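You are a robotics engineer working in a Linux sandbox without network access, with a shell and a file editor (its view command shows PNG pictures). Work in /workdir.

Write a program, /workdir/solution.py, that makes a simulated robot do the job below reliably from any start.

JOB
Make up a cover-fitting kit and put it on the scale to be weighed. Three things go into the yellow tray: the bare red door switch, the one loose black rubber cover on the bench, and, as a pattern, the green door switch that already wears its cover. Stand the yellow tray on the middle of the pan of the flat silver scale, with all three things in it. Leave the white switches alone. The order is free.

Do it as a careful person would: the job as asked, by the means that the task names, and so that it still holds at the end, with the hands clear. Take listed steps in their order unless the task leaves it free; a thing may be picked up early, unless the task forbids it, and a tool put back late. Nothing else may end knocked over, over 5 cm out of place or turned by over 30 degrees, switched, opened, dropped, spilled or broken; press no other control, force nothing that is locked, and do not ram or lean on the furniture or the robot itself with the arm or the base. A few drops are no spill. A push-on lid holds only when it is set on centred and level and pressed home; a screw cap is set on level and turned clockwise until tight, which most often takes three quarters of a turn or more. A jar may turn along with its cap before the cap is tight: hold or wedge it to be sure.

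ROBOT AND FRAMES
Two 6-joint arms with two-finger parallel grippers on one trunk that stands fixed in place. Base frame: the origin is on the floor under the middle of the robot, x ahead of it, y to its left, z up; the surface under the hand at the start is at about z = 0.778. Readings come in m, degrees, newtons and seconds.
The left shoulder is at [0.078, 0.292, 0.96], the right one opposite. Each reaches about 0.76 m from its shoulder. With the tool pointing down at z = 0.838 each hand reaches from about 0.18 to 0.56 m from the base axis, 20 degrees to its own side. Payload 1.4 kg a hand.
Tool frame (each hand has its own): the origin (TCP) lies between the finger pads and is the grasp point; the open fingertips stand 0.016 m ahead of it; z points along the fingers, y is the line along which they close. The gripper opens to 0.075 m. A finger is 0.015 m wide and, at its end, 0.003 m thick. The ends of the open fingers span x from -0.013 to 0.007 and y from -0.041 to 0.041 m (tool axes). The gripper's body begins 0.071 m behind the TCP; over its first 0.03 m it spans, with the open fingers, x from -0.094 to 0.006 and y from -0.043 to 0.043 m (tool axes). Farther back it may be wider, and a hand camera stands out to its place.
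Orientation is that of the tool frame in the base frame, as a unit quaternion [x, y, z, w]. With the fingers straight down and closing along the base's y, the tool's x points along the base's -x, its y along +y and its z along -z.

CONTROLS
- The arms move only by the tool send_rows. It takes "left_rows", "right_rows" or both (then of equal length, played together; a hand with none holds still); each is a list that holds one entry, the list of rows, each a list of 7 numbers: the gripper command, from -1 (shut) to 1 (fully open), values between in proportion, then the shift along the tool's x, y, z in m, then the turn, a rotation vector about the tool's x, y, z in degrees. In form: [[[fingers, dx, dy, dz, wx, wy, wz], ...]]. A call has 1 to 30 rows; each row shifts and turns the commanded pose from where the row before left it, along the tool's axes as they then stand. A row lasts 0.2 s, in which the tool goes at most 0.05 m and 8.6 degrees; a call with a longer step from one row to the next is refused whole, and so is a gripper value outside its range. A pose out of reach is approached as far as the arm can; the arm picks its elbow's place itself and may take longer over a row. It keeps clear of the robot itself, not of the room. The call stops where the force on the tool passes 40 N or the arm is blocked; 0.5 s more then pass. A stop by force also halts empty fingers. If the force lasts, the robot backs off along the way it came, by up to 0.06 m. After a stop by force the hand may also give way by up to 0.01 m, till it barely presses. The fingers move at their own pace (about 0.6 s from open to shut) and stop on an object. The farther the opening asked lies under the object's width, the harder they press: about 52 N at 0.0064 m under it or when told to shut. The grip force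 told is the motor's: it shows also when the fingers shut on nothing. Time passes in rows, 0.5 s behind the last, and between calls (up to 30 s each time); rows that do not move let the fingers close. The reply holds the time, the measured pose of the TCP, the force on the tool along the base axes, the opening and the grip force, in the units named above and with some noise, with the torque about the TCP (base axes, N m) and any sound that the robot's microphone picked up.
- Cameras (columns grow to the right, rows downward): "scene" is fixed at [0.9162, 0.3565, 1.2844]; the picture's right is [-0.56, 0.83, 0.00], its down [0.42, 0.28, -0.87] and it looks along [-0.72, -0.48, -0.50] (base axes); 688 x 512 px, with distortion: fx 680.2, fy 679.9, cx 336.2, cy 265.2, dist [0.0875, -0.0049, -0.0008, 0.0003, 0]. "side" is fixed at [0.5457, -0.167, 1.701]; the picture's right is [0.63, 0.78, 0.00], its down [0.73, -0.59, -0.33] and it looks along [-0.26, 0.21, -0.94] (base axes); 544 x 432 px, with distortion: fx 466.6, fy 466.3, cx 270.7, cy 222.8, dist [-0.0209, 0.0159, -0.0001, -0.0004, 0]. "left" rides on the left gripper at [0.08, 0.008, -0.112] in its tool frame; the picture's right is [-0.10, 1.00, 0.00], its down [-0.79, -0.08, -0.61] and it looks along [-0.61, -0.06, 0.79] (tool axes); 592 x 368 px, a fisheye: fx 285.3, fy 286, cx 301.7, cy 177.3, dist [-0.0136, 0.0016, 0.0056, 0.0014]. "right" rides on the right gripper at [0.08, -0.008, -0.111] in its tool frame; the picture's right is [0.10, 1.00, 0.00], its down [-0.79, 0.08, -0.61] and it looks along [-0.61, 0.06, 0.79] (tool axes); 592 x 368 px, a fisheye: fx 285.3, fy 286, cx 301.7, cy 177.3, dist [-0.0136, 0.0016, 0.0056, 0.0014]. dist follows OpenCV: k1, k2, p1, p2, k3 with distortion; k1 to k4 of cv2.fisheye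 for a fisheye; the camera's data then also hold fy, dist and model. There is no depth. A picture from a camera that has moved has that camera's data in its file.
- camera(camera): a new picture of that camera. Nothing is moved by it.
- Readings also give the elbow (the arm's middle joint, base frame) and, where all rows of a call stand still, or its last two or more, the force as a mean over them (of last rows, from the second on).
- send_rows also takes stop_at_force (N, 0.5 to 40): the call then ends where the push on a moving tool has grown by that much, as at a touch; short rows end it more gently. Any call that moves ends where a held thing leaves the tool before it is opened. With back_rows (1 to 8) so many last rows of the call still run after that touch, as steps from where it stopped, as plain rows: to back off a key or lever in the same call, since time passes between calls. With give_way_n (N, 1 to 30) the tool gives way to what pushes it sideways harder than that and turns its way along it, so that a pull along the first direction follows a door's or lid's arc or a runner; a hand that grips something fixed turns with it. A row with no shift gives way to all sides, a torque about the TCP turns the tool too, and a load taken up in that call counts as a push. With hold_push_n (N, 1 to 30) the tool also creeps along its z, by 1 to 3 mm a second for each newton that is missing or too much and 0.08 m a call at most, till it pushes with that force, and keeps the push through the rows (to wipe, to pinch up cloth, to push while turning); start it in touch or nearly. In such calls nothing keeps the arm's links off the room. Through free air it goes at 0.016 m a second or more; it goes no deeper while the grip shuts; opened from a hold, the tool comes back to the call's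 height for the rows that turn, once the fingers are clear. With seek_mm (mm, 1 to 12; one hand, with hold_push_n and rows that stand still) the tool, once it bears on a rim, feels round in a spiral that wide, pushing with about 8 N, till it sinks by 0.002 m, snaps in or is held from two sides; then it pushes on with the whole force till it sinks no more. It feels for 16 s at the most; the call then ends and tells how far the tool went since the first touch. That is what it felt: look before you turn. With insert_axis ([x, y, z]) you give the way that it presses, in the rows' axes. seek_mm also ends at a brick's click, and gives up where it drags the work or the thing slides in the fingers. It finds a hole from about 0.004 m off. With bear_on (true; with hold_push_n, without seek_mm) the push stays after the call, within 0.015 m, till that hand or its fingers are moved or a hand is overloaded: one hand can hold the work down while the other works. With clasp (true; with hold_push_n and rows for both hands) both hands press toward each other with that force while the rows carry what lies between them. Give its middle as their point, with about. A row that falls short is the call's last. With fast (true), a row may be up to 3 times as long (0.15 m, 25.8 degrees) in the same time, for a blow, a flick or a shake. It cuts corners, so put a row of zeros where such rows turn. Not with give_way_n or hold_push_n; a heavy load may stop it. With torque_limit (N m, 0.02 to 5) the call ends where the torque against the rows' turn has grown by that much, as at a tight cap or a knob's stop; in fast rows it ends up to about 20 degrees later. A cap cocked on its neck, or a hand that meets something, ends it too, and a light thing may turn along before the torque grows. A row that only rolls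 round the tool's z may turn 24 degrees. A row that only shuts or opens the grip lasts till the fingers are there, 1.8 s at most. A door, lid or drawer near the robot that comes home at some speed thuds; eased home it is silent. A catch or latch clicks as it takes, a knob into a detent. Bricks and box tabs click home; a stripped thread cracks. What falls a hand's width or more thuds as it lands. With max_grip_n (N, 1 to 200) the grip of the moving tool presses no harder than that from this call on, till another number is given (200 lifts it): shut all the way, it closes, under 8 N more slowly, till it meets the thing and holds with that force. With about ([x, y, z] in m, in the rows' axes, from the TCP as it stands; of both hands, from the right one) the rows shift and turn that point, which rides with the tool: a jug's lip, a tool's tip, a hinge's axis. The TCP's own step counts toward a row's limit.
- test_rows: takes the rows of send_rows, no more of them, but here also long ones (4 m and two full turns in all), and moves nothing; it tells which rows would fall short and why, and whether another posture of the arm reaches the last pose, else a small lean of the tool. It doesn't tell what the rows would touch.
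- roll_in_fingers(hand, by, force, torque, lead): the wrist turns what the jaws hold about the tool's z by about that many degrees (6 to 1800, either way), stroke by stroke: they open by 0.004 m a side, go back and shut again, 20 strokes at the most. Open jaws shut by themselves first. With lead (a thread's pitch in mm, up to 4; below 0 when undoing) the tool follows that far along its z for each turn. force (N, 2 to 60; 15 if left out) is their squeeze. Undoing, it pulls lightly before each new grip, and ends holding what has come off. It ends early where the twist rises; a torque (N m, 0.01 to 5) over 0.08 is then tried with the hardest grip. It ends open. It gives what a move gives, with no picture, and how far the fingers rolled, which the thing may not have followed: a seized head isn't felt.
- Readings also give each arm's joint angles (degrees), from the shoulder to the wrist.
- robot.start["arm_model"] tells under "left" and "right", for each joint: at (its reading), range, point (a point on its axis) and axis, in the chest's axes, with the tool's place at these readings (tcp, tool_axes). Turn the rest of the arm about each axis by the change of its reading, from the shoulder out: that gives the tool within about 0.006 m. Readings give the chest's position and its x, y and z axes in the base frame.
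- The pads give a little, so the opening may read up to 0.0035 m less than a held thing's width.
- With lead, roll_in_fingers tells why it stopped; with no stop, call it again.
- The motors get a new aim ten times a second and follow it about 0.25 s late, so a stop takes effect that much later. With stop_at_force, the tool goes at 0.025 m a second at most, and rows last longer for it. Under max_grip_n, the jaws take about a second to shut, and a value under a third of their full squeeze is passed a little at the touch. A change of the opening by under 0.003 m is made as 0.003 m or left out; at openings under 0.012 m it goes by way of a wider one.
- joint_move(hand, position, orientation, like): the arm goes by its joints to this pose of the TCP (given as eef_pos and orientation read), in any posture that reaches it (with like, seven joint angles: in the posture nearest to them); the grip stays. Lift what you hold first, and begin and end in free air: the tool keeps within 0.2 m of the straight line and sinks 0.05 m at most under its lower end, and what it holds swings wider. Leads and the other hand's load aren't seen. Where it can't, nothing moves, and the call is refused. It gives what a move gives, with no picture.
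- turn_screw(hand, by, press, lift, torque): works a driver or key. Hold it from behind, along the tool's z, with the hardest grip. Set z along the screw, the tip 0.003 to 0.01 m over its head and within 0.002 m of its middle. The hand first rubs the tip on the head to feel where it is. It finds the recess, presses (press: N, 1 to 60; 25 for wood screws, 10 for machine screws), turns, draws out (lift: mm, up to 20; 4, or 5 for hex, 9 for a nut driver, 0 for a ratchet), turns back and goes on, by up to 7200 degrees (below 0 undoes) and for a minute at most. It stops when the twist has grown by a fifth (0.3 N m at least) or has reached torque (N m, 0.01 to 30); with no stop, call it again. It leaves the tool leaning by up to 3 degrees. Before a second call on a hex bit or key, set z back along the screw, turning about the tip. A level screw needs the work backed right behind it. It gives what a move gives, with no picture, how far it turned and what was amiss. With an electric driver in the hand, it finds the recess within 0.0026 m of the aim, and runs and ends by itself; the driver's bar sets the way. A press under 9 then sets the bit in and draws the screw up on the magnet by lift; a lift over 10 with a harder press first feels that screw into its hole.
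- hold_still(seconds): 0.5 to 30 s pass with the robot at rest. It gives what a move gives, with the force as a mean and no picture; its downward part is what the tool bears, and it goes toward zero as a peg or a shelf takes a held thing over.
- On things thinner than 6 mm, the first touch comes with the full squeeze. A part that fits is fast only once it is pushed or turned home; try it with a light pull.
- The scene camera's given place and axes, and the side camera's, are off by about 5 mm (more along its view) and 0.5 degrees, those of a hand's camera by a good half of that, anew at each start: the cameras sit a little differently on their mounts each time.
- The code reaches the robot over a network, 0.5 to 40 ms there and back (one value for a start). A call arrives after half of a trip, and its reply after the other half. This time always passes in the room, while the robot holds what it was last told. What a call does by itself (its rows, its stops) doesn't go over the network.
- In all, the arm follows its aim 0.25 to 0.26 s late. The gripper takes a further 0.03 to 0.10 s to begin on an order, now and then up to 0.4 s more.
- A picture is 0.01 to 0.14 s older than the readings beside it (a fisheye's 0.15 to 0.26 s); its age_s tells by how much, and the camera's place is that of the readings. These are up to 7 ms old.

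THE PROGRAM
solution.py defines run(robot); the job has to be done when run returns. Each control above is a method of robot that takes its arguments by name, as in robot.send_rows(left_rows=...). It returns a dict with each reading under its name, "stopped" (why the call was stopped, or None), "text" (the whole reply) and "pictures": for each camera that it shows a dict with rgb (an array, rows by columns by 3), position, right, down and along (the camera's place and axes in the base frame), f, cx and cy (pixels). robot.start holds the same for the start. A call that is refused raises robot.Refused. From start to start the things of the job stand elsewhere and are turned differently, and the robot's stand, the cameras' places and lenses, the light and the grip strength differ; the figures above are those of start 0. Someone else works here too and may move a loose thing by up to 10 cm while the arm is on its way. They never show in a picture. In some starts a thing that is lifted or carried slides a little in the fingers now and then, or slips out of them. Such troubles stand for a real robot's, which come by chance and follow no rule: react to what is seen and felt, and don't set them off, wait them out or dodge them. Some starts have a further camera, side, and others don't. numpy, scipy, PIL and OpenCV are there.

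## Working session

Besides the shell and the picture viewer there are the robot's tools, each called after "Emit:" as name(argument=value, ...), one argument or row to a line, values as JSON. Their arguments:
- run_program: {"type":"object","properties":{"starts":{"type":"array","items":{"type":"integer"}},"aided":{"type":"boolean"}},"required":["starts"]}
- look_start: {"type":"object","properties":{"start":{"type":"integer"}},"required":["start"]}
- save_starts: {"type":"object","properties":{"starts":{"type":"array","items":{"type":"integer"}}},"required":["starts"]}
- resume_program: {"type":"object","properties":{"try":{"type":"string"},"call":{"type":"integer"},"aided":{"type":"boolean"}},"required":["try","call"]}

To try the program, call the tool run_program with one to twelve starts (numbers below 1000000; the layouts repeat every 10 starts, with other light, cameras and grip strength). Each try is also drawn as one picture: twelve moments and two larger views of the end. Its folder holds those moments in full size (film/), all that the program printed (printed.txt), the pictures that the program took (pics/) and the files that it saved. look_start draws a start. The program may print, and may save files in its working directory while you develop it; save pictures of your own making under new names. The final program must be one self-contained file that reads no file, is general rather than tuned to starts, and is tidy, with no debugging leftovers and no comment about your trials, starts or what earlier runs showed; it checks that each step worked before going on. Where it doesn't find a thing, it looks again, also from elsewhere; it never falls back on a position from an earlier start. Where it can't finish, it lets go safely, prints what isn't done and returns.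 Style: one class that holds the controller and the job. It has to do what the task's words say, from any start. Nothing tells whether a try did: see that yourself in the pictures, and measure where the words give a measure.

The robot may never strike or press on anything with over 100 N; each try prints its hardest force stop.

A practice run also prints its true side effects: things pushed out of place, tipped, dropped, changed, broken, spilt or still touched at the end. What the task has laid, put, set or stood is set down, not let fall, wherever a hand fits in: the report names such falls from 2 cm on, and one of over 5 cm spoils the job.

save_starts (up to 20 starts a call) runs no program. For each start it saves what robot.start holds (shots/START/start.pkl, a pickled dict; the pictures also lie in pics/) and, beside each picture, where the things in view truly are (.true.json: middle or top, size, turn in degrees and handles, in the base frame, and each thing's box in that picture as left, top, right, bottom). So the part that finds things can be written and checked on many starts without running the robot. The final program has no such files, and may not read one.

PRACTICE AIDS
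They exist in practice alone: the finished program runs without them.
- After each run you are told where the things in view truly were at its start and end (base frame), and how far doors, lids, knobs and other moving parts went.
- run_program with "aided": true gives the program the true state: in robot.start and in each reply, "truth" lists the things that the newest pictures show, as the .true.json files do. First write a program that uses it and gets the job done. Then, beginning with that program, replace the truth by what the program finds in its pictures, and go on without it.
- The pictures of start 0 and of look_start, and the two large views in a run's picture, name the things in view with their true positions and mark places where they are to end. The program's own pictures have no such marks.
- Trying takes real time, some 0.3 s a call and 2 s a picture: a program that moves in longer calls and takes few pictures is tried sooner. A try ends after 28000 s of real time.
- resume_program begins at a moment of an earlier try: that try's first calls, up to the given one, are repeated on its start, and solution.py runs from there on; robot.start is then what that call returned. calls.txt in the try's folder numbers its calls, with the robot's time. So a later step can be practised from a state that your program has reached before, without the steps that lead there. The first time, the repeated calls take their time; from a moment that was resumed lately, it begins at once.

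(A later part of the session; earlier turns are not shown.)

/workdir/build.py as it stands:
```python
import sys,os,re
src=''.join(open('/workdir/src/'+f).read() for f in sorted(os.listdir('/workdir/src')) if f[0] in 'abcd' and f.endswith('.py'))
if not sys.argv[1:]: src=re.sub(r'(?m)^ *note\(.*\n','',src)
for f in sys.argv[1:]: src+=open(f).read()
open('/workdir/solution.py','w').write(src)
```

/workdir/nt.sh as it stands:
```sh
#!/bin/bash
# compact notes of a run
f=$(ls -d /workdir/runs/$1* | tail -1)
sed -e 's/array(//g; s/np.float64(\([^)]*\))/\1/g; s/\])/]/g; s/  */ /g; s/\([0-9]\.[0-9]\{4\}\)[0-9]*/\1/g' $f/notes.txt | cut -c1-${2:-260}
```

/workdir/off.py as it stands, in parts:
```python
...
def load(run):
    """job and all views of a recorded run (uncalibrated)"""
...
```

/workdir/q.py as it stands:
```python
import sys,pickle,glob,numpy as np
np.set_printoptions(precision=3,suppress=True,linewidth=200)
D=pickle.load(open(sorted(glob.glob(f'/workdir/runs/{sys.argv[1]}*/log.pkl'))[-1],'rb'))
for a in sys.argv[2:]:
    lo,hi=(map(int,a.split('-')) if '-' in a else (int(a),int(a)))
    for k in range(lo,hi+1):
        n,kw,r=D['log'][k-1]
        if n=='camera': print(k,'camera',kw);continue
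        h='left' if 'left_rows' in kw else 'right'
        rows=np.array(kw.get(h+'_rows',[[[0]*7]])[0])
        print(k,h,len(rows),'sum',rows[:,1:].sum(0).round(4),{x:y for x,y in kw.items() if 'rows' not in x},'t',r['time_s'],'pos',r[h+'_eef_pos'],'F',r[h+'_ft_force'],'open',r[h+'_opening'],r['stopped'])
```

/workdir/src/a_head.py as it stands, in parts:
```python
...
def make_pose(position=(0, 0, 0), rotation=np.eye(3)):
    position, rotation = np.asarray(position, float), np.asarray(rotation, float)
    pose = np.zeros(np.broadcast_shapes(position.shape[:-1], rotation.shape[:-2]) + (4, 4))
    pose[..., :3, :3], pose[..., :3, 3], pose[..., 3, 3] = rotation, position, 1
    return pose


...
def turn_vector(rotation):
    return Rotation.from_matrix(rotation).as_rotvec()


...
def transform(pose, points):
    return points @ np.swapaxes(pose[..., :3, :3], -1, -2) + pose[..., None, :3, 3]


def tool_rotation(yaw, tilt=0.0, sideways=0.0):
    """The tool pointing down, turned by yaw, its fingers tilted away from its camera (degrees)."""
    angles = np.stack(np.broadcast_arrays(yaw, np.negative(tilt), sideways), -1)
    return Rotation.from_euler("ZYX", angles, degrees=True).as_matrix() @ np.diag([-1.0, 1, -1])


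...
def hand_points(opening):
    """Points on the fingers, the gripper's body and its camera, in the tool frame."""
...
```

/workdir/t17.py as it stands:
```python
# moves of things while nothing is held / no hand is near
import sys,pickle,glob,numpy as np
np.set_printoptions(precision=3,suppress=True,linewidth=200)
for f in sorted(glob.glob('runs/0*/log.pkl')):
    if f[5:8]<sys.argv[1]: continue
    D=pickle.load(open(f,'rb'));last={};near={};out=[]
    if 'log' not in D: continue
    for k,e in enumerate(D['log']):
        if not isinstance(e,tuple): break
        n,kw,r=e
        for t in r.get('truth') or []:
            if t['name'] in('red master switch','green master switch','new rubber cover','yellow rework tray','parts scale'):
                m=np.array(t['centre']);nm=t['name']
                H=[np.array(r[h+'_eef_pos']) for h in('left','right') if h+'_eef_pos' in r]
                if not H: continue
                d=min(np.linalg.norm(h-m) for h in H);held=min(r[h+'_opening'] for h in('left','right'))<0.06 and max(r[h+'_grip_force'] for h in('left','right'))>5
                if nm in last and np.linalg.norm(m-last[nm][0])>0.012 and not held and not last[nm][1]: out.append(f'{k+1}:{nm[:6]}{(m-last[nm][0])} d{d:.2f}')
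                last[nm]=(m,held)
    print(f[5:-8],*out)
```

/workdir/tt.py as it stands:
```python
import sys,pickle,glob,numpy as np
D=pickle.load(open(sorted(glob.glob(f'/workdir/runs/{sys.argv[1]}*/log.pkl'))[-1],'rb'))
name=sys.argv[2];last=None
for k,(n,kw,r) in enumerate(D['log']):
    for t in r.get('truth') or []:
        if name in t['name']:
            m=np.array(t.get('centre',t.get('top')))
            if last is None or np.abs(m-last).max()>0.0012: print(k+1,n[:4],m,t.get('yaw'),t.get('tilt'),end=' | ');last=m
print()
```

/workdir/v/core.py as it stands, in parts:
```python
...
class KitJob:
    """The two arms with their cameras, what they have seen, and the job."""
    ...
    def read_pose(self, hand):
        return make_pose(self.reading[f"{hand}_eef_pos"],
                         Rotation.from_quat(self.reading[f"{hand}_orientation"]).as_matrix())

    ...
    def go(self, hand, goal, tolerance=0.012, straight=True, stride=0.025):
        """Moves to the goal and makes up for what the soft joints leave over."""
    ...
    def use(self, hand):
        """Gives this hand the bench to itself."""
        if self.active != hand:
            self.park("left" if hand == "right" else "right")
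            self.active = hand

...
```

Emit:
run_program(
  starts=[202,209,212,219,207,200,224,231],
  aided=true,
)

```text
start 202: the program ran to its end; ended at 269 s after 175 calls; force stops 0; side effects: none; picture: runs/011_start202/film.png
truly, at the start (base frame, m): red master switch middle [0.622, 0.046, 0.788], turned -90.0 degrees; yellow rework tray middle [0.49, 0.06, 0.8], turned -90.0 degrees; new rubber cover middle [0.336, 0.07, 0.786], turned -104.0 degrees; green master switch middle [0.391, 0.086, 0.789], turned -90.0 degrees; parts scale pan top [0.498, -0.14, 0.796], turned -90.0 degrees; cover's boot middle [0.339, 0.083, 0.796], slid to 0.0 (shut 0.0, open 0.004); rubber cover middle [0.374, 0.086, 0.789], turned -90.0 degrees; parts scale tare button middle [0.394, -0.195, 0.797], slid to -0.0 (shut 0.0, open 0.002); parts scale middle [0.48, -0.14, 0.787], turned -90.0 degrees; switch plunger middle [0.602, 0.06, 0.789], slid to 0.0 (shut 0.0, open 0.001); rubber cover middle [0.614, 0.151, 0.791], turned -90.0 degrees; covered door switch middle [0.631, 0.151, 0.791], turned -90.0 degrees
truly, at the end (base frame, m): red master switch middle [0.471, -0.112, 0.808], turned -90.0 degrees; yellow rework tray middle [0.492, -0.139, 0.818], turned -91.0 degrees; new rubber cover middle [0.483, -0.176, 0.808], turned -121.0 degrees; green master switch middle [0.528, -0.117, 0.811], turned -92.0 degrees; parts scale pan top [0.498, -0.14, 0.796], turned -90.0 degrees; parts scale tare button middle [0.394, -0.195, 0.797], slid to -0.0 (shut 0.0, open 0.002); cover's boot middle [0.49, -0.164, 0.818], slid to 0.0 (shut 0.0, open 0.004); switch plunger middle [0.452, -0.098, 0.809], slid to 0.0 (shut 0.0, open 0.001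); parts scale middle [0.48, -0.14, 0.787], turned -90.0 degrees; cover's boot middle [0.501, -0.102, 0.811], slid to 0.0 (shut 0.0, open 0.004); rubber cover middle [0.511, -0.116, 0.811], turned -92.0 degrees; bare door switch middle [0.604, 0.432, 0.798], turned -52.0 degrees; switch plunger middle [0.615, 0.474, 0.789], slid to 0.0 (shut 0.0, open 0.008); bare door switch middle [0.625, 0.449, 0.788], turned 169.0 degrees; switch plunger middle [0.635, 0.427, 0.789], slid to 0.0 (shut 0.0, open 0.008); switch plunger middle [0.649, 0.417, 0.81], slid to 0.0 (shut 0.0, open 0.008)
truly, parts that move: cover's boot slides from 0 (shut) to 4 (open) mm: 0 at the start, 0 to 0 on the way, 0 at the end; parts scale tare button slides from 0 (shut) to 2 (open) mm: -0 at the start, -0 to -0 on the way, -0 at the end; switch plunger slides from 0 (shut) to 1 (open) mm: 0 at the start, 0 to 0 on the way, 0 at the end; switch plunger slides from 0 (shut) to 8 (open) mm: 0 at the start, 0 to 0.1 on the way, 0 at the end; tester's air valve turns from 0 (shut) to 90 (open) degrees: 90 at the start, 90 to 90 on the way, 90 at the end; count reset button slides from 0 (shut) to 4 (open) mm: -0 at the start, -0 to -0 on the way, -0 at the end; tester's power switch turns from 0 (shut) to 90 (open) degrees: 90 at the start, 90 to 90 on the way, 90 at the end
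The tray stands on the middle of the pan with all three things in it.

start 209: the program ran to its end; ended at 315 s after 222 calls; force stops 0; side effects: none; picture: runs/011_start209/film.png
truly, at the start (base frame, m): red master switch middle [0.622, 0.046, 0.788], turned -90.0 degrees; yellow rework tray middle [0.48, 0.076, 0.8], turned 92.0 degrees; new rubber cover middle [0.292, -0.059, 0.786], turned -94.0 degrees; green master switch middle [0.391, 0.086, 0.789], turned -90.0 degrees; parts scale pan top [0.498, -0.14, 0.796], turned -90.0 degrees; cover's boot middle [0.293, -0.045, 0.796], slid to 0.0 (shut 0.0, open 0.004); parts scale tare button middle [0.394, -0.195, 0.797], slid to -0.0 (shut 0.0, open 0.002); cover's boot middle [0.364, 0.1, 0.789], slid to 0.0 (shut 0.0, open 0.004); rubber cover middle [0.374, 0.086, 0.789], turned -90.0 degrees; parts scale middle [0.48, -0.14, 0.787], turned -90.0 degrees; switch plunger middle [0.602, 0.06, 0.789], slid to 0.0 (shut 0.0, open 0.001); cover's boot middle [0.604, 0.165, 0.791], slid to 0.0 (shut 0.0, open 0.004); rubber cover middle [0.614, 0.151, 0.791], turned -90.0 degrees; covered door switch middle [0.631, 0.151, 0.791], turned -90.0 degrees
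truly, at the end (base frame, m): red master switch middle [0.513, -0.132, 0.808], turned -118.0 degrees; yellow rework tray middle [0.498, -0.143, 0.818], turned 89.0 degrees; new rubber cover middle [0.488, -0.186, 0.808], turned -122.0 degrees; green master switch middle [0.48, -0.112, 0.811], turned -91.0 degrees; parts scale pan top [0.498, -0.14, 0.796], turned -90.0 degrees; parts scale tare button middle [0.394, -0.195, 0.797], slid to -0.0 (shut 0.0, open 0.002); rubber cover middle [0.463, -0.112, 0.811], turned -91.0 degrees; cover's boot middle [0.495, -0.175, 0.818], slid to 0.0 (shut 0.0, open 0.004); parts scale middle [0.48, -0.14, 0.787], turned -90.0 degrees; switch plunger middle [0.502, -0.111, 0.809], slid to 0.0 (shut 0.0, open 0.001); bare door switch middle [0.605, 0.431, 0.798], turned -52.0 degrees; bare door switch middle [0.625, 0.448, 0.788], turned 169.0 degrees; cover's boot middle [0.604, 0.165, 0.791], slid to 0.0 (shut 0.0, open 0.004); bare door switch middle [0.642, 0.469, 0.802], turned -103.0 degrees
truly, parts that move: cover's boot slides from 0 (shut) to 4 (open) mm: 0 at the start, 0 to 0 on the way, 0 at the end; parts scale tare button slides from 0 (shut) to 2 (open) mm: -0 at the start, -0 to -0 on the way, -0 at the end; switch plunger slides from 0 (shut) to 1 (open) mm: 0 at the start, 0 to 0 on the way, 0 at the end; tester's air valve turns from 0 (shut) to 90 (open) degrees: 90 at the start, 90 to 90 on the way, 90 at the end; switch plunger slides from 0 (shut) to 8 (open) mm: 0.1 at the start, 0.1 to 0.1 on the way, 0.1 at the end; count reset button slides from 0 (shut) to 4 (open) mm: -0 at the start, -0 to -0 on the way, -0 at the end; start button slides from 0 (shut) to 4 (open) mm: -0 at the start, -0 to -0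 on the way, -0 at the end
The tray stands on the middle of the pan with all three things in it.

start 212: the program ran to its end; ended at 283 s after 182 calls; force stops 0; side effects: none; picture: runs/011_start212/film.png
truly, at the start (base frame, m): red master switch middle [0.622, 0.046, 0.788], turned -90.0 degrees; yellow rework tray middle [0.49, 0.06, 0.8], turned -90.0 degrees; new rubber cover middle [0.336, 0.07, 0.786], turned -104.0 degrees; green master switch middle [0.391, 0.086, 0.789], turned -90.0 degrees; parts scale pan top [0.498, -0.14, 0.796], turned -90.0 degrees; cover's boot middle [0.339, 0.083, 0.796], slid to 0.0 (shut 0.0, open 0.004); cover's boot middle [0.364, 0.1, 0.789], slid to 0.0 (shut 0.0, open 0.004); rubber cover middle [0.374, 0.086, 0.789], turned -90.0 degrees; parts scale tare button middle [0.394, -0.195, 0.797], slid to -0.0 (shut 0.0, open 0.002); parts scale middle [0.48, -0.14, 0.787], turned -90.0 degrees; cover's boot middle [0.604, 0.165, 0.791], slid to 0.0 (shut 0.0, open 0.004); switch plunger middle [0.602, 0.06, 0.789], slid to 0.0 (shut 0.0, open 0.001); rubber cover middle [0.614, 0.151, 0.791], turned -90.0 degrees; covered door switch middle [0.631, 0.151, 0.791], turned -90.0 degrees; cover's boot middle [0.649, 0.157, 0.791], slid to 0.0 (shut 0.0, open 0.004); rubber cover middle [0.659, 0.143, 0.791], turned -90.0 degrees
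truly, at the end (base frame, m): red master switch middle [0.509, -0.127, 0.808], turned -119.0 degrees; yellow rework tray middle [0.495, -0.139, 0.818], turned -91.0 degrees; new rubber cover middle [0.469, -0.117, 0.808], turned 89.0 degrees; green master switch middle [0.492, -0.176, 0.809], turned -2.0 degrees; parts scale pan top [0.498, -0.14, 0.796], turned -90.0 degrees; parts scale tare button middle [0.394, -0.195, 0.797], slid to -0.0 (shut 0.0, open 0.002); cover's boot middle [0.468, -0.13, 0.818], slid to 0.0 (shut 0.0, open 0.004); rubber cover middle [0.491, -0.193, 0.812], turned -2.0 degrees; switch plunger middle [0.498, -0.106, 0.809], slid to 0.0 (shut 0.0, open 0.001); parts scale middle [0.48, -0.14, 0.787], turned -90.0 degrees; bare door switch middle [0.605, 0.431, 0.798], turned -52.0 degrees; bare door switch middle [0.625, 0.448, 0.788], turned 169.0 degrees; bare door switch middle [0.649, 0.358, 0.788], turned -33.0 degrees; bare door switch middle [0.637, 0.482, 0.788], turned 75.0 degrees; cover's boot middle [0.604, 0.165, 0.791], slid to 0.0 (shut 0.0, open 0.004); bare door switch middle [0.642, 0.469, 0.802], turned -103.0 degrees
truly, parts that move: cover's boot slides from 0 (shut) to 4 (open) mm: 0 at the start, 0 to 0 on the way, 0 at the end; parts scale tare button slides from 0 (shut) to 2 (open) mm: -0 at the start, -0 to -0 on the way, -0 at the end; switch plunger slides from 0 (shut) to 1 (open) mm: 0 at the start, 0 to 0 on the way, 0 at the end; switch plunger slides from 0 (shut) to 8 (open) mm: 0.1 at the start, 0.1 to 0.1 on the way, 0.1 at the end; tester's air valve turns from 0 (shut) to 90 (open) degrees: 90 at the start, 90 to 90 on the way, 90 at the end; count reset button slides from 0 (shut) to 4 (open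) mm: -0 at the start, -0 to -0 on the way, -0 at the end
The tray stands on the middle of the pan with all three things in it.

start 219: the program ran to its end; ended at 272 s after 184 calls; force stops 0; side effects: none; picture: runs/011_start219/film.png
truly, at the start (base frame, m): red master switch middle [0.622, 0.046, 0.788], turned -90.0 degrees; yellow rework tray middle [0.48, 0.076, 0.8], turned 92.0 degrees; new rubber cover middle [0.292, -0.059, 0.786], turned -94.0 degrees; green master switch middle [0.391, 0.086, 0.789], turned -90.0 degrees; parts scale pan top [0.498, -0.14, 0.796], turned -90.0 degrees; cover's boot middle [0.293, -0.045, 0.796], slid to 0.0 (shut 0.0, open 0.004); cover's boot middle [0.364, 0.1, 0.789], slid to 0.0 (shut 0.0, open 0.004); rubber cover middle [0.374, 0.086, 0.789], turned -90.0 degrees; parts scale tare button middle [0.394, -0.195, 0.797], slid to -0.0 (shut 0.0, open 0.002); parts scale middle [0.48, -0.14, 0.787], turned -90.0 degrees; cover's boot middle [0.604, 0.165, 0.791], slid to 0.0 (shut 0.0, open 0.004); switch plunger middle [0.602, 0.06, 0.789], slid to 0.0 (shut 0.0, open 0.001); rubber cover middle [0.614, 0.151, 0.791], turned -90.0 degrees; covered door switch middle [0.631, 0.151, 0.791], turned -90.0 degrees
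truly, at the end (base frame, m): red master switch middle [0.508, -0.132, 0.808], turned -121.0 degrees; yellow rework tray middle [0.492, -0.141, 0.818], turned 89.0 degrees; new rubber cover middle [0.482, -0.185, 0.808], turned -122.0 degrees; green master switch middle [0.471, -0.11, 0.811], turned -91.0 degrees; parts scale pan top [0.498, -0.14, 0.796], turned -90.0 degrees; parts scale tare button middle [0.394, -0.195, 0.797], slid to -0.0 (shut 0.0, open 0.002); rubber cover middle [0.454, -0.109, 0.811], turned -91.0 degrees; parts scale middle [0.48, -0.14, 0.787], turned -90.0 degrees; switch plunger middle [0.498, -0.109, 0.809], slid to 0.0 (shut 0.0, open 0.001); bare door switch middle [0.605, 0.431, 0.798], turned -52.0 degrees; switch plunger middle [0.615, 0.474, 0.789], slid to 0.0 (shut 0.0, open 0.008); bare door switch middle [0.625, 0.448, 0.788], turned 169.0 degrees; switch plunger middle [0.649, 0.417, 0.81], slid to 0.0 (shut 0.0, open 0.008); bare door switch middle [0.649, 0.358, 0.788], turned -33.0 degrees; bare door switch middle [0.648, 0.399, 0.805], turned -63.0 degrees; bare door switch middle [0.637, 0.482, 0.788], turned 75.0 degrees
truly, parts that move: cover's boot slides from 0 (shut) to 4 (open) mm: 0 at the start, 0 to 0 on the way, 0 at the end; parts scale tare button slides from 0 (shut) to 2 (open) mm: -0 at the start, -0 to -0 on the way, -0 at the end; switch plunger slides from 0 (shut) to 1 (open) mm: 0 at the start, 0 to 0 on the way, 0 at the end; switch plunger slides from 0 (shut) to 8 (open) mm: 0 at the start, 0 to 0.1 on the way, 0 at the end; tester's air valve turns from 0 (shut) to 90 (open) degrees: 90 at the start, 90 to 90 on the way, 90 at the end; count reset button slides from 0 (shut) to 4 (open) mm: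 -0 at the start, -0 to -0 on the way, -0 at the end; start button slides from 0 (shut) to 4 (open) mm: -0 at the start, -0 to -0 on the way, -0 at the end
The tray stands on the middle of the pan with all three things in it.

start 207: the program ran to its end; ended at 331 s after 215 calls; force stops 0; side effects: none; picture: runs/011_start207/film.png
truly, at the start (base frame, m): red master switch middle [0.572, 0.046, 0.788], turned -90.0 degrees; yellow rework tray middle [0.455, 0.074, 0.802], turned -104.0 degrees; new rubber cover middle [0.236, -0.075, 0.786], turned -124.0 degrees; green master switch middle [0.341, 0.086, 0.789], turned -90.0 degrees; parts scale pan top [0.448, -0.14, 0.796], turned -90.0 degrees; cover's boot middle [0.314, 0.1, 0.789], slid to 0.0 (shut 0.0, open 0.004); parts scale tare button middle [0.344, -0.195, 0.797], slid to -0.0 (shut 0.0, open 0.002); rubber cover middle [0.324, 0.086, 0.789], turned -90.0 degrees; cover's boot middle [0.244, -0.064, 0.796], slid to 0.0 (shut 0.0, open 0.004); parts scale middle [0.43, -0.14, 0.787], turned -90.0 degrees; switch plunger middle [0.552, 0.06, 0.789], slid to 0.0 (shut 0.0, open 0.001); rubber cover middle [0.564, 0.151, 0.791], turned -90.0 degrees; covered door switch middle [0.581, 0.151, 0.791], turned -90.0 degrees; cover's boot middle [0.599, 0.157, 0.791], slid to 0.0 (shut 0.0, open 0.004); rubber cover middle [0.609, 0.143, 0.791], turned -90.0 degrees; covered door switch middle [0.626, 0.143, 0.791], turned -90.0 degrees
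truly, at the end (base frame, m): red master switch middle [0.442, -0.1, 0.808], turned 179.0 degrees; yellow rework tray middle [0.442, -0.138, 0.818], turned -91.0 degrees; new rubber cover middle [0.418, -0.169, 0.808], turned 180.0 degrees; green master switch middle [0.474, -0.161, 0.811], turned -91.0 degrees; parts scale pan top [0.448, -0.14, 0.796], turned -90.0 degrees; parts scale tare button middle [0.344, -0.195, 0.797], slid to -0.0 (shut 0.0, open 0.002); cover's boot middle [0.432, -0.169, 0.818], slid to 0.0 (shut 0.0, open 0.004); cover's boot middle [0.447, -0.147, 0.811], slid to 0.0 (shut 0.0, open 0.004); rubber cover middle [0.457, -0.161, 0.811], turned -91.0 degrees; parts scale middle [0.43, -0.14, 0.787], turned -90.0 degrees; bare door switch middle [0.555, 0.431, 0.798], turned -52.0 degrees; bare door switch middle [0.575, 0.448, 0.788], turned 169.0 degrees; bare door switch middle [0.599, 0.358, 0.788], turned -33.0 degrees; bare door switch middle [0.598, 0.399, 0.805], turned -63.0 degrees; bare door switch middle [0.587, 0.482, 0.788], turned 75.0 degrees; cover's boot middle [0.554, 0.165, 0.791], slid to 0.0 (shut 0.0, open 0.004)
truly, parts that move: cover's boot slides from 0 (shut) to 4 (open) mm: 0 at the start, 0 to 0 on the way, 0 at the end; parts scale tare button slides from 0 (shut) to 2 (open) mm: -0 at the start, -0 to -0 on the way, -0 at the end; switch plunger slides from 0 (shut) to 1 (open) mm: 0 at the start, 0 to 0 on the way, 0 at the end; switch plunger slides from 0 (shut) to 8 (open) mm: 0.1 at the start, 0 to 0.1 on the way, 0.1 at the end; tester's air valve turns from 0 (shut) to 90 (open) degrees: 90 at the start, 90 to 90 on the way, 90 at the end; count reset button slides from 0 (shut) to 4 (open) mm: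 -0 at the start, -0 to -0 on the way, -0 at the end; start button slides from 0 (shut) to 4 (open) mm: -0 at the start, -0 to -0 on the way, -0 at the end; tester's power switch turns from 0 (shut) to 90 (open) degrees: 90 at the start, 90 to 90 on the way, 90 at the end
Setback with the rubber cover: the fingers met something on their way down to the rubber cover.
The tray stands on the middle of the pan with all three things in it.

start 200: the program ran to its end; ended at 268 s after 170 calls; force stops 0; side effects: none; picture: runs/011_start200/film.png
truly, at the start (base frame, m): red master switch middle [0.572, 0.046, 0.788], turned -90.0 degrees; yellow rework tray middle [0.457, 0.075, 0.802], turned -92.0 degrees; new rubber cover middle [0.268, 0.062, 0.786], turned 112.0 degrees; green master switch middle [0.341, 0.086, 0.789], turned -90.0 degrees; parts scale pan top [0.448, -0.14, 0.796], turned -90.0 degrees; cover's boot middle [0.314, 0.1, 0.789], slid to 0.0 (shut 0.0, open 0.004); rubber cover middle [0.324, 0.086, 0.789], turned -90.0 degrees; cover's boot middle [0.273, 0.049, 0.796], slid to 0.0 (shut 0.0, open 0.004); parts scale tare button middle [0.344, -0.195, 0.797], slid to -0.0 (shut 0.0, open 0.002); parts scale middle [0.43, -0.14, 0.787], turned -90.0 degrees; cover's boot middle [0.554, 0.165, 0.791], slid to 0.0 (shut 0.0, open 0.004); rubber cover middle [0.564, 0.151, 0.791], turned -90.0 degrees; switch plunger middle [0.552, 0.06, 0.789], slid to 0.0 (shut 0.0, open 0.001); covered door switch middle [0.581, 0.151, 0.791], turned -90.0 degrees; cover's boot middle [0.599, 0.157, 0.791], slid to 0.0 (shut 0.0, open 0.004); rubber cover middle [0.609, 0.143, 0.791], turned -90.0 degrees
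truly, at the end (base frame, m): red master switch middle [0.441, -0.1, 0.808], turned 180.0 degrees; yellow rework tray middle [0.444, -0.138, 0.818], turned -90.0 degrees; new rubber cover middle [0.442, -0.191, 0.808], turned 179.0 degrees; green master switch middle [0.442, -0.153, 0.811], turned 178.0 degrees; parts scale pan top [0.448, -0.14, 0.796], turned -90.0 degrees; parts scale tare button middle [0.344, -0.195, 0.797], slid to -0.0 (shut 0.0, open 0.002); rubber cover middle [0.442, -0.137, 0.811], turned 178.0 degrees; cover's boot middle [0.456, -0.191, 0.818], slid to 0.0 (shut 0.0, open 0.004); parts scale middle [0.43, -0.14, 0.787], turned -90.0 degrees; switch plunger middle [0.455, -0.081, 0.809], slid to 0.0 (shut 0.0, open 0.001); switch plunger middle [0.535, 0.437, 0.786], slid to 0.0001 (shut 0.0, open 0.008); bare door switch middle [0.555, 0.431, 0.798], turned -52.0 degrees; bare door switch middle [0.575, 0.448, 0.788], turned 169.0 degrees; bare door switch middle [0.598, 0.399, 0.805], turned -63.0 degrees; bare door switch middle [0.599, 0.358, 0.788], turned -33.0 degrees; bare door switch middle [0.587, 0.482, 0.788], turned 75.0 degrees
truly, parts that move: cover's boot slides from 0 (shut) to 4 (open) mm: 0 at the start, 0 to 0 on the way, 0 at the end; parts scale tare button slides from 0 (shut) to 2 (open) mm: -0 at the start, -0 to -0 on the way, -0 at the end; switch plunger slides from 0 (shut) to 1 (open) mm: 0 at the start, 0 to 0 on the way, 0 at the end; switch plunger slides from 0 (shut) to 8 (open) mm: 0.1 at the start, 0 to 0.1 on the way, 0.1 at the end; tester's air valve turns from 0 (shut) to 90 (open) degrees: 90 at the start, 90 to 90 on the way, 90 at the end; count reset button slides from 0 (shut) to 4 (open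) mm: -0 at the start, -0 to -0 on the way, -0 at the end; tester's power switch turns from 0 (shut) to 90 (open) degrees: 90 at the start, 90 to 90 on the way, 90 at the end
The tray stands on the middle of the pan with all three things in it.

start 224: the program ran to its end; ended at 305 s after 205 calls; force stops 0; side effects: none; picture: runs/011_start224/film.png
truly, at the start (base frame, m): red master switch middle [0.572, 0.046, 0.788], turned -90.0 degrees; yellow rework tray middle [0.434, 0.106, 0.8], turned 90.0 degrees; new rubber cover middle [0.321, 0.001, 0.786], turned 39.0 degrees; green master switch middle [0.341, 0.086, 0.789], turned -90.0 degrees; parts scale pan top [0.448, -0.14, 0.796], turned -90.0 degrees; cover's boot middle [0.31, -0.008, 0.796], slid to 0.0 (shut 0.0, open 0.004); rubber cover middle [0.324, 0.086, 0.789], turned -90.0 degrees; parts scale tare button middle [0.344, -0.195, 0.797], slid to -0.0 (shut 0.0, open 0.002); parts scale middle [0.43, -0.14, 0.787], turned -90.0 degrees; rubber cover middle [0.564, 0.151, 0.791], turned -90.0 degrees; covered door switch middle [0.581, 0.151, 0.791], turned -90.0 degrees; switch plunger middle [0.552, 0.06, 0.789], slid to 0.0 (shut 0.0, open 0.001); cover's boot middle [0.599, 0.157, 0.791], slid to 0.0 (shut 0.0, open 0.004); rubber cover middle [0.609, 0.143, 0.791], turned -90.0 degrees; covered door switch middle [0.626, 0.143, 0.791], turned -90.0 degrees; switch plunger middle [0.535, 0.437, 0.786], slid to 0.0001 (shut 0.0, open 0.008)
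truly, at the end (base frame, m): red master switch middle [0.436, -0.094, 0.808], turned -177.0 degrees; yellow rework tray middle [0.446, -0.141, 0.818], turned 91.0 degrees; new rubber cover middle [0.464, -0.163, 0.808], turned 91.0 degrees; green master switch middle [0.427, -0.164, 0.811], turned -90.0 degrees; parts scale pan top [0.448, -0.14, 0.796], turned -90.0 degrees; cover's boot middle [0.399, -0.151, 0.811], slid to 0.0 (shut 0.0, open 0.004); rubber cover middle [0.41, -0.164, 0.811], turned -90.0 degrees; parts scale tare button middle [0.344, -0.195, 0.797], slid to -0.0 (shut 0.0, open 0.002); cover's boot middle [0.464, -0.177, 0.818], slid to 0.0 (shut 0.0, open 0.004); parts scale middle [0.43, -0.14, 0.787], turned -90.0 degrees; switch plunger middle [0.448, -0.074, 0.809], slid to 0.0 (shut 0.0, open 0.001); switch plunger middle [0.535, 0.437, 0.786], slid to 0.0001 (shut 0.0, open 0.008); bare door switch middle [0.555, 0.431, 0.798], turned -52.0 degrees; bare door switch middle [0.575, 0.448, 0.788], turned 169.0 degrees; switch plunger middle [0.599, 0.417, 0.81], slid to 0.0 (shut 0.0, open 0.008); bare door switch middle [0.599, 0.358, 0.788], turned -33.0 degrees
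truly, parts that move: cover's boot slides from 0 (shut) to 4 (open) mm: 0 at the start, 0 to 0 on the way, 0 at the end; parts scale tare button slides from 0 (shut) to 2 (open) mm: -0 at the start, -0 to -0 on the way, -0 at the end; switch plunger slides from 0 (shut) to 1 (open) mm: 0 at the start, 0 to 0 on the way, 0 at the end; switch plunger slides from 0 (shut) to 8 (open) mm: 0.1 at the start, 0 to 0.1 on the way, 0 at the end; tester's power switch turns from 0 (shut) to 90 (open) degrees: 90 at the start, 90 to 90 on the way, 90 at the end; tester's air valve turns from 0 (shut) to 90 (open) degrees: 90 at the start, 90 to 90 on the way, 90 at the end; count reset button slides from 0 (shut) to 4 (open) mm: -0 at the start, -0 to -0 on the way, -0 at the end
The tray stands on the middle of the pan with all three things in it.

start 231: the program ran to its end; ended at 254 s after 165 calls; force stops 0; side effects: none; picture: runs/011_start231/film.png
truly, at the start (base frame, m): red master switch middle [0.572, -0.004, 0.788], turned -90.0 degrees; yellow rework tray middle [0.469, 0.097, 0.802], turned 89.0 degrees; new rubber cover middle [0.302, -0.049, 0.786], turned -4.0 degrees; green master switch middle [0.341, 0.036, 0.789], turned -90.0 degrees; parts scale pan top [0.448, -0.19, 0.796], turned -90.0 degrees; cover's boot middle [0.288, -0.048, 0.796], slid to 0.0 (shut 0.0, open 0.004); rubber cover middle [0.324, 0.036, 0.789], turned -90.0 degrees; parts scale tare button middle [0.344, -0.245, 0.797], slid to -0.0 (shut 0.0, open 0.002); parts scale middle [0.43, -0.19, 0.787], turned -90.0 degrees; cover's boot middle [0.554, 0.115, 0.791], slid to 0.0 (shut 0.0, open 0.004); switch plunger middle [0.552, 0.01, 0.789],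 slid to 0.0 (shut 0.0, open 0.001); rubber cover middle [0.564, 0.101, 0.791], turned -90.0 degrees; covered door switch middle [0.581, 0.101, 0.791], turned -90.0 degrees; cover's boot middle [0.599, 0.107, 0.791], slid to 0.0 (shut 0.0, open 0.004); rubber cover middle [0.609, 0.093, 0.791], turned -90.0 degrees; covered door switch middle [0.626, 0.093, 0.791], turned -90.0 degrees
truly, at the end (base frame, m): red master switch middle [0.443, -0.242, 0.808], turned -178.0 degrees; yellow rework tray middle [0.442, -0.185, 0.818], turned 90.0 degrees; new rubber cover middle [0.441, -0.149, 0.808], turned -90.0 degrees; green master switch middle [0.426, -0.21, 0.811], turned -106.0 degrees; parts scale pan top [0.448, -0.19, 0.796], turned -90.0 degrees; parts scale tare button middle [0.344, -0.245, 0.797], slid to -0.0 (shut 0.0, open 0.002); cover's boot middle [0.403, -0.189, 0.811], slid to 0.0 (shut 0.0, open 0.004); rubber cover middle [0.409, -0.205, 0.811], turned -106.0 degrees; cover's boot middle [0.441, -0.135, 0.818], slid to 0.0 (shut 0.0, open 0.004); switch plunger middle [0.456, -0.222, 0.809], slid to 0.0 (shut 0.0, open 0.001); parts scale middle [0.43, -0.19, 0.787], turned -90.0 degrees; bare door switch middle [0.555, 0.381, 0.798], turned -52.0 degrees; bare door switch middle [0.575, 0.398, 0.788], turned 169.0 degrees; bare door switch middle [0.587, 0.432, 0.788], turned 75.0 degrees; bare door switch middle [0.598, 0.349, 0.805], turned -63.0 degrees; bare door switch middle [0.592, 0.419, 0.802], turned -103.0 degrees
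truly, parts that move: cover's boot slides from 0 (shut) to 4 (open) mm: 0 at the start, 0 to 0 on the way, 0 at the end; parts scale tare button slides from 0 (shut) to 2 (open) mm: -0 at the start, -0 to -0 on the way, -0 at the end; switch plunger slides from 0 (shut) to 1 (open) mm: 0 at the start, 0 to 0 on the way, 0 at the end; switch plunger slides from 0 (shut) to 8 (open) mm: 0.1 at the start, 0 to 0.1 on the way, 0.1 at the end; tester's air valve turns from 0 (shut) to 90 (open) degrees: 90 at the start, 90 to 90 on the way, 90 at the end; count reset button slides from 0 (shut) to 4 (open) mm: -0 at the start, -0 to -0 on the way, -0 at the end; start button slides from 0 (shut) to 4 (open) mm: -0 at the start, -0 to -0 on the way, -0 at the end
The tray stands on the middle of the pan with all three things in it.
```

```bash
cd /workdir; python t17.py 011; grep -c "bench met" runs/011*/notes.txt; python t16.py 011 "red s" green rubbe; ./nt.sh 011_start207 200 | grep -v 'button\| fit ' | awk -F'[][]' '$2>130 && $2<200'; python tt.py 011_start207 'new rubber' | cut -c1-300
```

```text
011_start200
011_start202
011_start207
011_start209 69:yellow[0.03 0.   0.  ] d0.13
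011_start212
011_start219
011_start224
011_start231
runs/011_start200/notes.txt:0
runs/011_start202/notes.txt:0
runs/011_start207/notes.txt:0
runs/011_start209/notes.txt:1
runs/011_start212/notes.txt:1
runs/011_start219/notes.txt:1
runs/011_start224/notes.txt:0
runs/011_start231/notes.txt:0
011_start207 l x0.553 t25 w44.1 moved [1.9 3.1] d12 [1. 3.] err [2. 0. 1.]
011_start231 r x0.556 t30 w43.9 moved [0.7 2.6] d12 [ 1. -2.] err [1. 1. 2.]
011_start200 l x0.560 t25 w44.0 moved [1.9 2.3] d12 [1. 2.] err [ 1. -0.  1.]
011_start224 l x0.564 t25 w44.1 moved [1.7 3.2] d12 [2. 2.] err [-2.  1.  3.]
011_start202 l x0.598 t35 w44.2 moved [3.5 2.6] d12 [1. 2.] err [ 1. -1.  3.]
011_start212 l x0.600 t35 w43.9 moved [4.  3.3] d12 [1. 3.] err [-0.  0.  1.]
011_start209 l x0.603 t35 w44.1 moved [3.1 3.9] d12 [3. 3.] err [-2. -1.  0.]
011_start219 l x0.603 t35 w44.3 moved [3.2 3.7] d12 [2. 3.] err [-2. -1.  0.]
011_start207 r x0.321 t10 w49.6 moved [0.6 1.2] d12 [1. 0.] err [0. 0. 1.]
011_start231 r x0.328 t5 w49.3 moved [2.5 1. ] d12 [ 0. -1.] err [0. 0. 1.]
011_start200 r x0.330 t5 w49.4 moved [1.5 1.8] d12 [ 1. -1.] err [-1. -1.  1.]
011_start224 r x0.331 t10 w49.4 moved [0.5 2.9] d12 [ 2. -2.] err [ 0. -0.  2.]
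011_start202 r x0.368 t10 w49.4 moved [2.2 1.3] d12 [ 1. -1.] err [1. 1. 1.]
011_start212 r x0.369 t10 w49.3 moved [1.1 1.9] d12 [ 2. -2.] err [0. 1. 1.]
011_start219 r x0.370 t15 w49.4 moved [0.8 2.1] d12 [ 2. -1.] err [-1.  0.  2.]
011_start209 r x0.371 t15 w49.3 moved [1.1 2.3] d12 [ 0. -2.] err [-1. -0.  2.]
011_start207 r x0.235 t5 w22.1 moved [2.8 0.3] d12 [0. 0.] err [ 0. -0.  1.]
011_start200 r x0.267 t5 w49.2 moved [1.5 1.7] d12 [1. 1.] err [-0.  0.  1.]
011_start219 r x0.287 t5 w21.9 moved [1.2 0.6] d12 [1. 0.] err [ 0. -0.  2.]
011_start209 r x0.288 t5 w22.0 moved [1.2 0.5] d12 [0. 1.] err [-0. -0.  1.]
011_start231 r x0.294 t5 w22.0 moved [3.6 0.9] d12 [1. 0.] err [-1. -0. -0.]
011_start224 r x0.323 t5 w49.4 moved [1.3 1.7] d12 [ 1. -1.] err [1. 0. 2.]
011_start202 r x0.327 t5 w22.0 moved [2.3 0.8] d12 [0. 0.] err [ 0. -0.  1.]
011_start212 r x0.330 t5 w49.2 moved [2.8 0.3] d12 [0. 0.] err [-1. -0.  1.]
[137] inspect [1.0, 1.0, 1.0, 1.0] [ 0.328 -0.157 1.008]
[137] stock ('tray', ([ 0.442, -0.129, 0.795], 91, 0.7)) ('scale', ([ 0.428, -0.134, 0.778], 1, 0.0)) ('red switch', ([ 0.441, -0.089, 0.807], -180, 86.3)) ('green switch', ([ 0.475, -0.151, 0.807], -
[137] grasp rubber cover right [ 0.237 -0.074 0.794] [-0.074 0.046 -0.996] [-0.533 -0.846 -0. ] 1.5
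[141] moved 0.0011
[143] moved 0.0011
[147] left 0.0205 [ 0.002 -0.001 0.021] [0.7, -1.1, 1.7]
[147] Setback with the rubber cover: the fingers met something on their way down to the rubber cover.
[183] stock ('tray', ([ 0.443, -0.129, 0.796], 91, 1.0)) ('scale', ([ 0.427, -0.133, 0.778], 1, 0.0)) ('red switch', ([ 0.441, -0.089, 0.808], -179, 85.6)) ('green switch', ([ 0.476, -0.151, 0.808], -
[183] grasp rubber cover right [ 0.235 -0.074 0.794] [ 0.047 0.073 -0.996] [-0.841 0.541 -0. ] 0.0
[186] moved 0.0028
[188] moved 0.0003
[192] left 0.0007 [ 0. -0. 0.001] [0.6, -0.4, 3.2]
[193] shut 0.0221 16.9
[195] place [ 0.417 -0.159 0.822] [ 0.087 0.002 -0.996] [-0.019 1. -0. ]
[198] tray moved 0.0020 0.0221
1 send [ 0.236 -0.075  0.786] -124.0 0 | 193 send [ 0.234 -0.073  0.786] -124.0 1 | 194 send [ 0.231 -0.077  0.861] -124.0 2 | 195 send [ 0.231 -0.077  0.869] -124.0 2 | 196 send [ 0.419 -0.163  0.879] -180.0 1 | 197 send [ 0.417 -0.165  0.873] -180.0 0 | 199 send [ 0.418 -0.168  0.867] 179.0 1 | 20
```

```bash
cd /workdir && python q.py 011_start207 142-148 | cut -c1-200;  python q.py 011_start207 189-192 | cut -c1-200; for s in 209 212 219; do ./nt.sh 011_start$s 120 | grep -A1 'bench met'; done
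```

```text
142 right 4 sum [-0.001 -0.003  0.031  0.171 -0.051  1.23 ] {} t 224.9 pos [0.2434, -0.0882, 0.831] F [1.2, -0.1, 1.5] open 0.075 None
143 camera {'camera': 'right'}
144 right 5 sum [-0.    -0.001  0.012 -0.018  0.003 -0.009] {'stop_at_force': 22} t 226.9 pos [0.2432, -0.0866, 0.8192] F [0.7, 0.3, 1.4] open 0.075 None
145 right 5 sum [-0.     0.     0.012 -0.015  0.012 -0.009] {'stop_at_force': 22} t 228.1 pos [0.2429, -0.0864, 0.8137] F [1.1, -0.2, 2.3] open 0.075 None
146 right 3 sum [-0.     0.     0.007  0.094 -0.021 -0.014] {'stop_at_force': 22} t 228.8 pos [0.2429, -0.0864, 0.8137] F [0.3, -0.6, 0.8] open 0.075 None
147 right 3 sum [-0.     0.     0.007  0.094 -0.021 -0.014] {'stop_at_force': 22} t 229.6 pos [0.2428, -0.0865, 0.8137] F [0.7, -1.1, 1.7] open 0.075 None
148 right 7 sum [-0.006  0.003 -0.078 -0.001 -0.004 -0.001] {} t 231.5 pos [0.2411, -0.09, 0.8846] F [0.2, 0.3, -2.2] open 0.075 None
189 right 4 sum [-0.002  0.001  0.011 -0.242 -0.298 -0.32 ] {'stop_at_force': 22} t 296.2 pos [0.2373, -0.0845, 0.8223] F [0.4, -0.8, 1.8] open 0.0481 None
190 right 5 sum [ 0.002  0.     0.014 -0.306  0.574  0.09 ] {'stop_at_force': 22} t 297.7 pos [0.2364, -0.085, 0.8072] F [0.8, 0.3, 1.1] open 0.0481 None
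191 right 4 sum [-0.    -0.     0.008  0.018 -0.033  0.084] {'stop_at_force': 22} t 299.0 pos [0.2366, -0.0844, 0.7994] F [0.2, 1.3, 2.3] open 0.0481 None
192 right 3 sum [ 0.    -0.     0.005 -0.035  0.068  0.085] {'stop_at_force': 22} t 300.2 pos [0.2372, -0.0845, 0.7949] F [0.6, -0.4, 3.2] open 0.0481 None
[118] bench met 0.0036
[124] left 0.0002 [-0.002 -0.001 0. ] [-8.2, 3.0, 2.0]
[82] bench met 0.0036
[90] left 0.0007 [-0. 0. 0.001] [-7.4, 2.2, -0.2]
[90] bench met 0.0039
[96] left 0.0002 [-0.002 -0.001 0. ] [-7.4, 3.2, 1.3]
```

```bash
cd /workdir && python - <<'E'
import pickle
D=pickle.load(open('/workdir/runs/011_start207/log.pkl','rb'))
for k in (145,146): print('\n'.join(l for l in D['log'][k-1][2]['text'].splitlines() if not l.startswith(('left','chest'))),D['log'][k-1][2]['stopped'])
print(D['start']['arm_model']['right']['range'])
E
grep -l . /dev/null; python - <<'E'
import pickle,glob,collections,re
C=collections.Counter()
for f in sorted(glob.glob('/workdir/runs/0*/log.pkl')):
    if f[14:17]<'007': continue
    D=pickle.load(open(f,'rb'))
    for k,(n,kw,r) in enumerate(D['log']):
        for l in r['text'].splitlines():
            if not re.match(r'(left_|right_|chest|time_s|(left|right) joints allow|picture|truth)',l) and n!='camera': C[(f[14:-8],re.sub(r'-?[\d.]+','#',l)[:150])]+=1
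for k,v in C.items(): print(v,*k)
E
```

```text
time_s: 228.1
right_eef_pos: [0.2429, -0.0864, 0.8137]
right_orientation: [0.957, -0.287, -0.043, 0.007]
right_ft_force: [1.1, -0.2, 2.3]
right_wrist_torque: [-0.01, -0.02, 0.05]
right_opening: 0.075
right_grip_force: 0.1
right_joint angles: [55.7, 15.6, 0.0, 126.8, 39.8, 85.5, -91.0]
right_elbow: [0.111, -0.225, 1.2139]
right hand out of reach, approached as far as the arm can: row 3 (row 3: the arm would meet the robot's body; short by 0.003 m and 0.0 degrees)
right joints allow a turn about the tool's z of: [0.0, -20.0] None
time_s: 228.8
right_eef_pos: [0.2429, -0.0864, 0.8137]
right_orientation: [0.957, -0.287, -0.043, 0.007]
right_ft_force: [0.3, -0.6, 0.8]
right_wrist_torque: [-0.09, -0.01, 0.02]
right_opening: 0.075
right_grip_force: 0.0
right_joint angles: [55.7, 15.6, 0.0, 126.8, 39.8, 85.5, -91.0]
right_elbow: [0.111, -0.225, 1.2139]
right hand out of reach, approached as far as the arm can: row 1 (row 1: the arm would meet the robot's body; short by 0.003 m and 0.0 degrees)
right joints allow a turn about the tool's z of: [0.0, -20.0] None
[[-148.0, 173.0], [-88.0, 118.0], [0.0, 0.0], [2.0, 175.0], [-88.0, 88.0], [2.0, 178.0], [-118.0, 118.0]]
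1 008_start12 right hand out of reach, approached as far as the arm can: row # (row #: joint # at its end (# is at the shoulder); short by # m and # degrees)
3 008_start8 left hand out of reach, approached as far as the arm can: row # (row #: joint # at its end (# is at the shoulder); short by # m and # degrees)
1 009_start13 stopped in row # (right hand): the held thing left the tool; the commanded pose is now the measured one
1 010_start101 stopped in row # (right hand): the held thing left the tool; the commanded pose is now the measured one
1 010_start101 heard: click
44 010_start102 stops so far: #, the hardest at # N
1 010_start102 stopped in row # (right hand): the force on the tool passed its limit at # N (the readings are from after the stop); the commanded pose is now the mea
1 010_start102 heard: click
1 010_start103 stopped in row # (right hand): the held thing left the tool; the commanded pose is now the measured one
3 011_start207 right hand out of reach, approached as far as the arm can: row # (row #: the arm would meet the robot's body; short by # m and # degrees)
```

```bash
cd /workdir && cat > dev_probe.py <<'E'


def note(*a): pass
def run(robot):
    j = KitJob(robot); j.use("right"); h = "right"
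    for yaw in (0, 45, 135, 160):
        j.go(h, make_pose((0.33, -0.1, 0.9), tool_rotation(yaw, 5)), straight=False)
        out = []
        for y in (0.05, -0.03, -0.1, -0.2):
            P = [j.read_pose(h)] + [make_pose((x, y, 0.794), tool_rotation(yaw, 5)) for x in np.arange(0.33, 0.14, -0.01)]
            S = np.linalg.inv(P[:-1]) @ P[1:]
            rows = np.c_[np.ones(len(S)), S[:, :3, 3], np.degrees(turn_vector(S[:, :3, :3]))].tolist()
            r = robot.test_rows(right_rows=[rows])
            import re
            m = re.search(r"row (\d+): ([^;]*)", r["text"])
            if yaw == 0 and y == 0.05: print({k: v for k, v in r.items() if k != "pictures"})
            if m:
                T = transform(P[int(m[1])], hand_points(0.075))
                out.append(f"y{y} x{P[int(m[1])][0,3]:.2f} min{T[:,0].min():.3f} {m[2][-14:]}")
        print(yaw, *out, sep=" | ")
E
python build.py dev_probe.py
```

```text
(no output)
```

Emit:
run_program(
  starts=[7],
  aided=true,
)

```text
start 7: the program ran to its end; ended at 12 s after 21 calls; force stops 0; side effects: none; picture: runs/012_start7/film.png
truly, at the start (base frame, m): red master switch middle [0.572, 0.046, 0.788], turned -90.0 degrees; yellow rework tray middle [0.455, 0.074, 0.802], turned -104.0 degrees; new rubber cover middle [0.236, -0.075, 0.786], turned -124.0 degrees; green master switch middle [0.341, 0.086, 0.789], turned -90.0 degrees; parts scale pan top [0.448, -0.14, 0.796], turned -90.0 degrees; cover's boot middle [0.244, -0.064, 0.796], slid to 0.0 (shut 0.0, open 0.004); cover's boot middle [0.314, 0.1, 0.789], slid to 0.0 (shut 0.0, open 0.004); rubber cover middle [0.324, 0.086, 0.789], turned -90.0 degrees; parts scale tare button middle [0.344, -0.195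, 0.797], slid to -0.0 (shut 0.0, open 0.002); parts scale middle [0.43, -0.14, 0.787], turned -90.0 degrees; cover's boot middle [0.554, 0.165, 0.791], slid to 0.0 (shut 0.0, open 0.004); rubber cover middle [0.564, 0.151, 0.791], turned -90.0 degrees; switch plunger middle [0.552, 0.06, 0.789], slid to 0.0 (shut 0.0, open 0.001); covered door switch middle [0.581, 0.151, 0.791], turned -90.0 degrees; cover's boot middle [0.599, 0.157, 0.791], slid to 0.0 (shut 0.0, open 0.004); rubber cover middle [0.609, 0.143, 0.791], turned -90.0 degrees
truly, at the end (base frame, m): red master switch middle [0.572, 0.046, 0.788], turned -90.0 degrees; yellow rework tray middle [0.455, 0.074, 0.802], turned -104.0 degrees; new rubber cover middle [0.236, -0.075, 0.786], turned -124.0 degrees; green master switch middle [0.341, 0.086, 0.789], turned -90.0 degrees; parts scale pan top [0.448, -0.14, 0.796], turned -90.0 degrees; cover's boot middle [0.244, -0.064, 0.796], slid to 0.0 (shut 0.0, open 0.004); parts scale tare button middle [0.344, -0.195, 0.797], slid to -0.0 (shut 0.0, open 0.002); parts scale middle [0.43, -0.14, 0.787], turned -90.0 degrees; rubber cover middle [0.324, 0.086, 0.789], turned -90.0 degrees; cover's boot middle [0.314, 0.1, 0.789], slid to 0.0 (shut 0.0, open 0.004); switch plunger middle [0.552, 0.06, 0.789], slid to 0.0 (shut 0.0, open 0.001); bare door switch middle [0.555, 0.431, 0.798], turned -52.0 degrees; rubber cover middle [0.564, 0.151, 0.791], turned -90.0 degrees; cover's boot middle [0.554, 0.165, 0.791], slid to 0.0 (shut 0.0, open 0.004); covered door switch middle [0.581, 0.151, 0.791], turned -90.0 degrees; cover's boot middle [0.599, 0.157, 0.791], slid to 0.0 (shut 0.0, open 0.004)
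truly, parts that move: cover's boot slides from 0 (shut) to 4 (open) mm: 0 at the start, 0 to 0 on the way, 0 at the end; parts scale tare button slides from 0 (shut) to 2 (open) mm: -0 at the start, -0 to -0 on the way, -0 at the end; switch plunger slides from 0 (shut) to 1 (open) mm: 0 at the start, 0 to 0 on the way, 0 at the end
[0.448, -0.14, 0.796], 'size': [0.146, 0.14], 'yaw': -90.0}, {'name': "cover's boot", 'centre': [0.244, -0.064, 0.796], 'handles': [[0.244, -0.064, 0.798]], 'moves': 'slides', 'axis': [0.0, 0.0, -1.0], 'now': 0.0, 'shut_open': [0.0, 0.004]}, {'name': 'parts scale tare button', 'centre': [0.344, -0.195, 0.797], 'handles': [[0.344, -0.195, 0.799]], 'moves': 'slides', 'axis': [0.0, 0.0, -1.0], 'now': -0.0, 'shut_open': [0.0, 0.002]}, {'name': 'parts scale', 'centre': [0.43, -0.14, 0.787], 'size': [0.17, 0.22, 0.018], 'yaw': -90.0, 'tilt': 0, 'foot_top_z': [0.778, 0.796]}, {'name': 'rubber cover', 'centre': [0.324, 0.086, 0.789], 'size': [0.05, 0.022, 0.015], 'yaw': -90.0, 'tilt': 90, 'foot_top_z': [0.778, 0.8]}, {'name': "cover's boot", 'centre': [0.314, 0.1, 0.789], 'handles': [[0.312, 0.1, 0.789]], 'moves': 'slides', 'axis': [1.0, 0.0, 0.0], 'now': 0.0, 'shut_open': [0.0, 0.004]}, {'name': 'switch plunger', 'centre': [0.552, 0.06, 0.789], 'handles': [[0.547, 0.06, 0.79]], 'moves': 'slides', 'axis': [1.0, 0.0, -0.08], 'now': 0.0, 'shut_open': [0.0, 0.001]}, {'name': 'rubber cover', 'centre': [0.564, 0.151, 0.791], 'size': [0.05, 0.022, 0.015], 'yaw': -90.0, 'tilt': 90, 'foot_top_z': [0.78, 0.802]}, {'name': "cover's boot", 'centre': [0.554, 0.165, 0.791], 'handles': [[0.552, 0.165, 0.791]], 'moves': 'slides', 'axis': [1.0, 0.0, 0.0], 'now': 0.0, 'shut_open': [0.0, 0.004]}, {'name': 'bare door switch', 'centre': [0.555, 0.431, 0.798], 'size':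 [0.045, 0.018, 0.028], 'yaw': -52.0, 'tilt': 140, 'foot_top_z': [0.777, 0.819]}, {'name': 'covered door switch', 'centre': [0.581, 0.151, 0.791], 'size': [0.045, 0.018, 0.028], 'yaw': -90.0, 'tilt': 90, 'foot_top_z': [0.782, 0.8]}, {'name': "cover's boot", 'centre': [0.599, 0.157, 0.791], 'handles': [[0.597, 0.157, 0.791]], 'moves': 'slides', 'axis': [1.0, 0.0, 0.0], 'now': 0.0, 'shut_open': [0.0, 0.004]}]}
0 | y0.05 x0.17 min0.059 e robot's body | y-0.03 x0.17 min0.059 e robot's body | y-0.1 x0.17 min0.059 e robot's body | y-0.2 x0.17 min0.059 e robot's body
45 | y0.05 x0.21 min0.116 e robot's body | y-0.03 x0.21 min0.116 e robot's body | y-0.1 x0.21 min0.116 e robot's body | y-0.2 x0.21 min0.116 e robot's body
135 | y0.05 x0.27 min0.162 e robot's body | y-0.03 x0.27 min0.162 e robot's body | y-0.1 x0.27 min0.162 e robot's body | y-0.2 x0.26 min0.152 e robot's body
160 | y0.05 x0.26 min0.155 e robot's body | y-0.03 x0.26 min0.155 e robot's body | y-0.1 x0.33 min0.225  the shoulder) | y-0.2 x0.33 min0.225  the shoulder)
```

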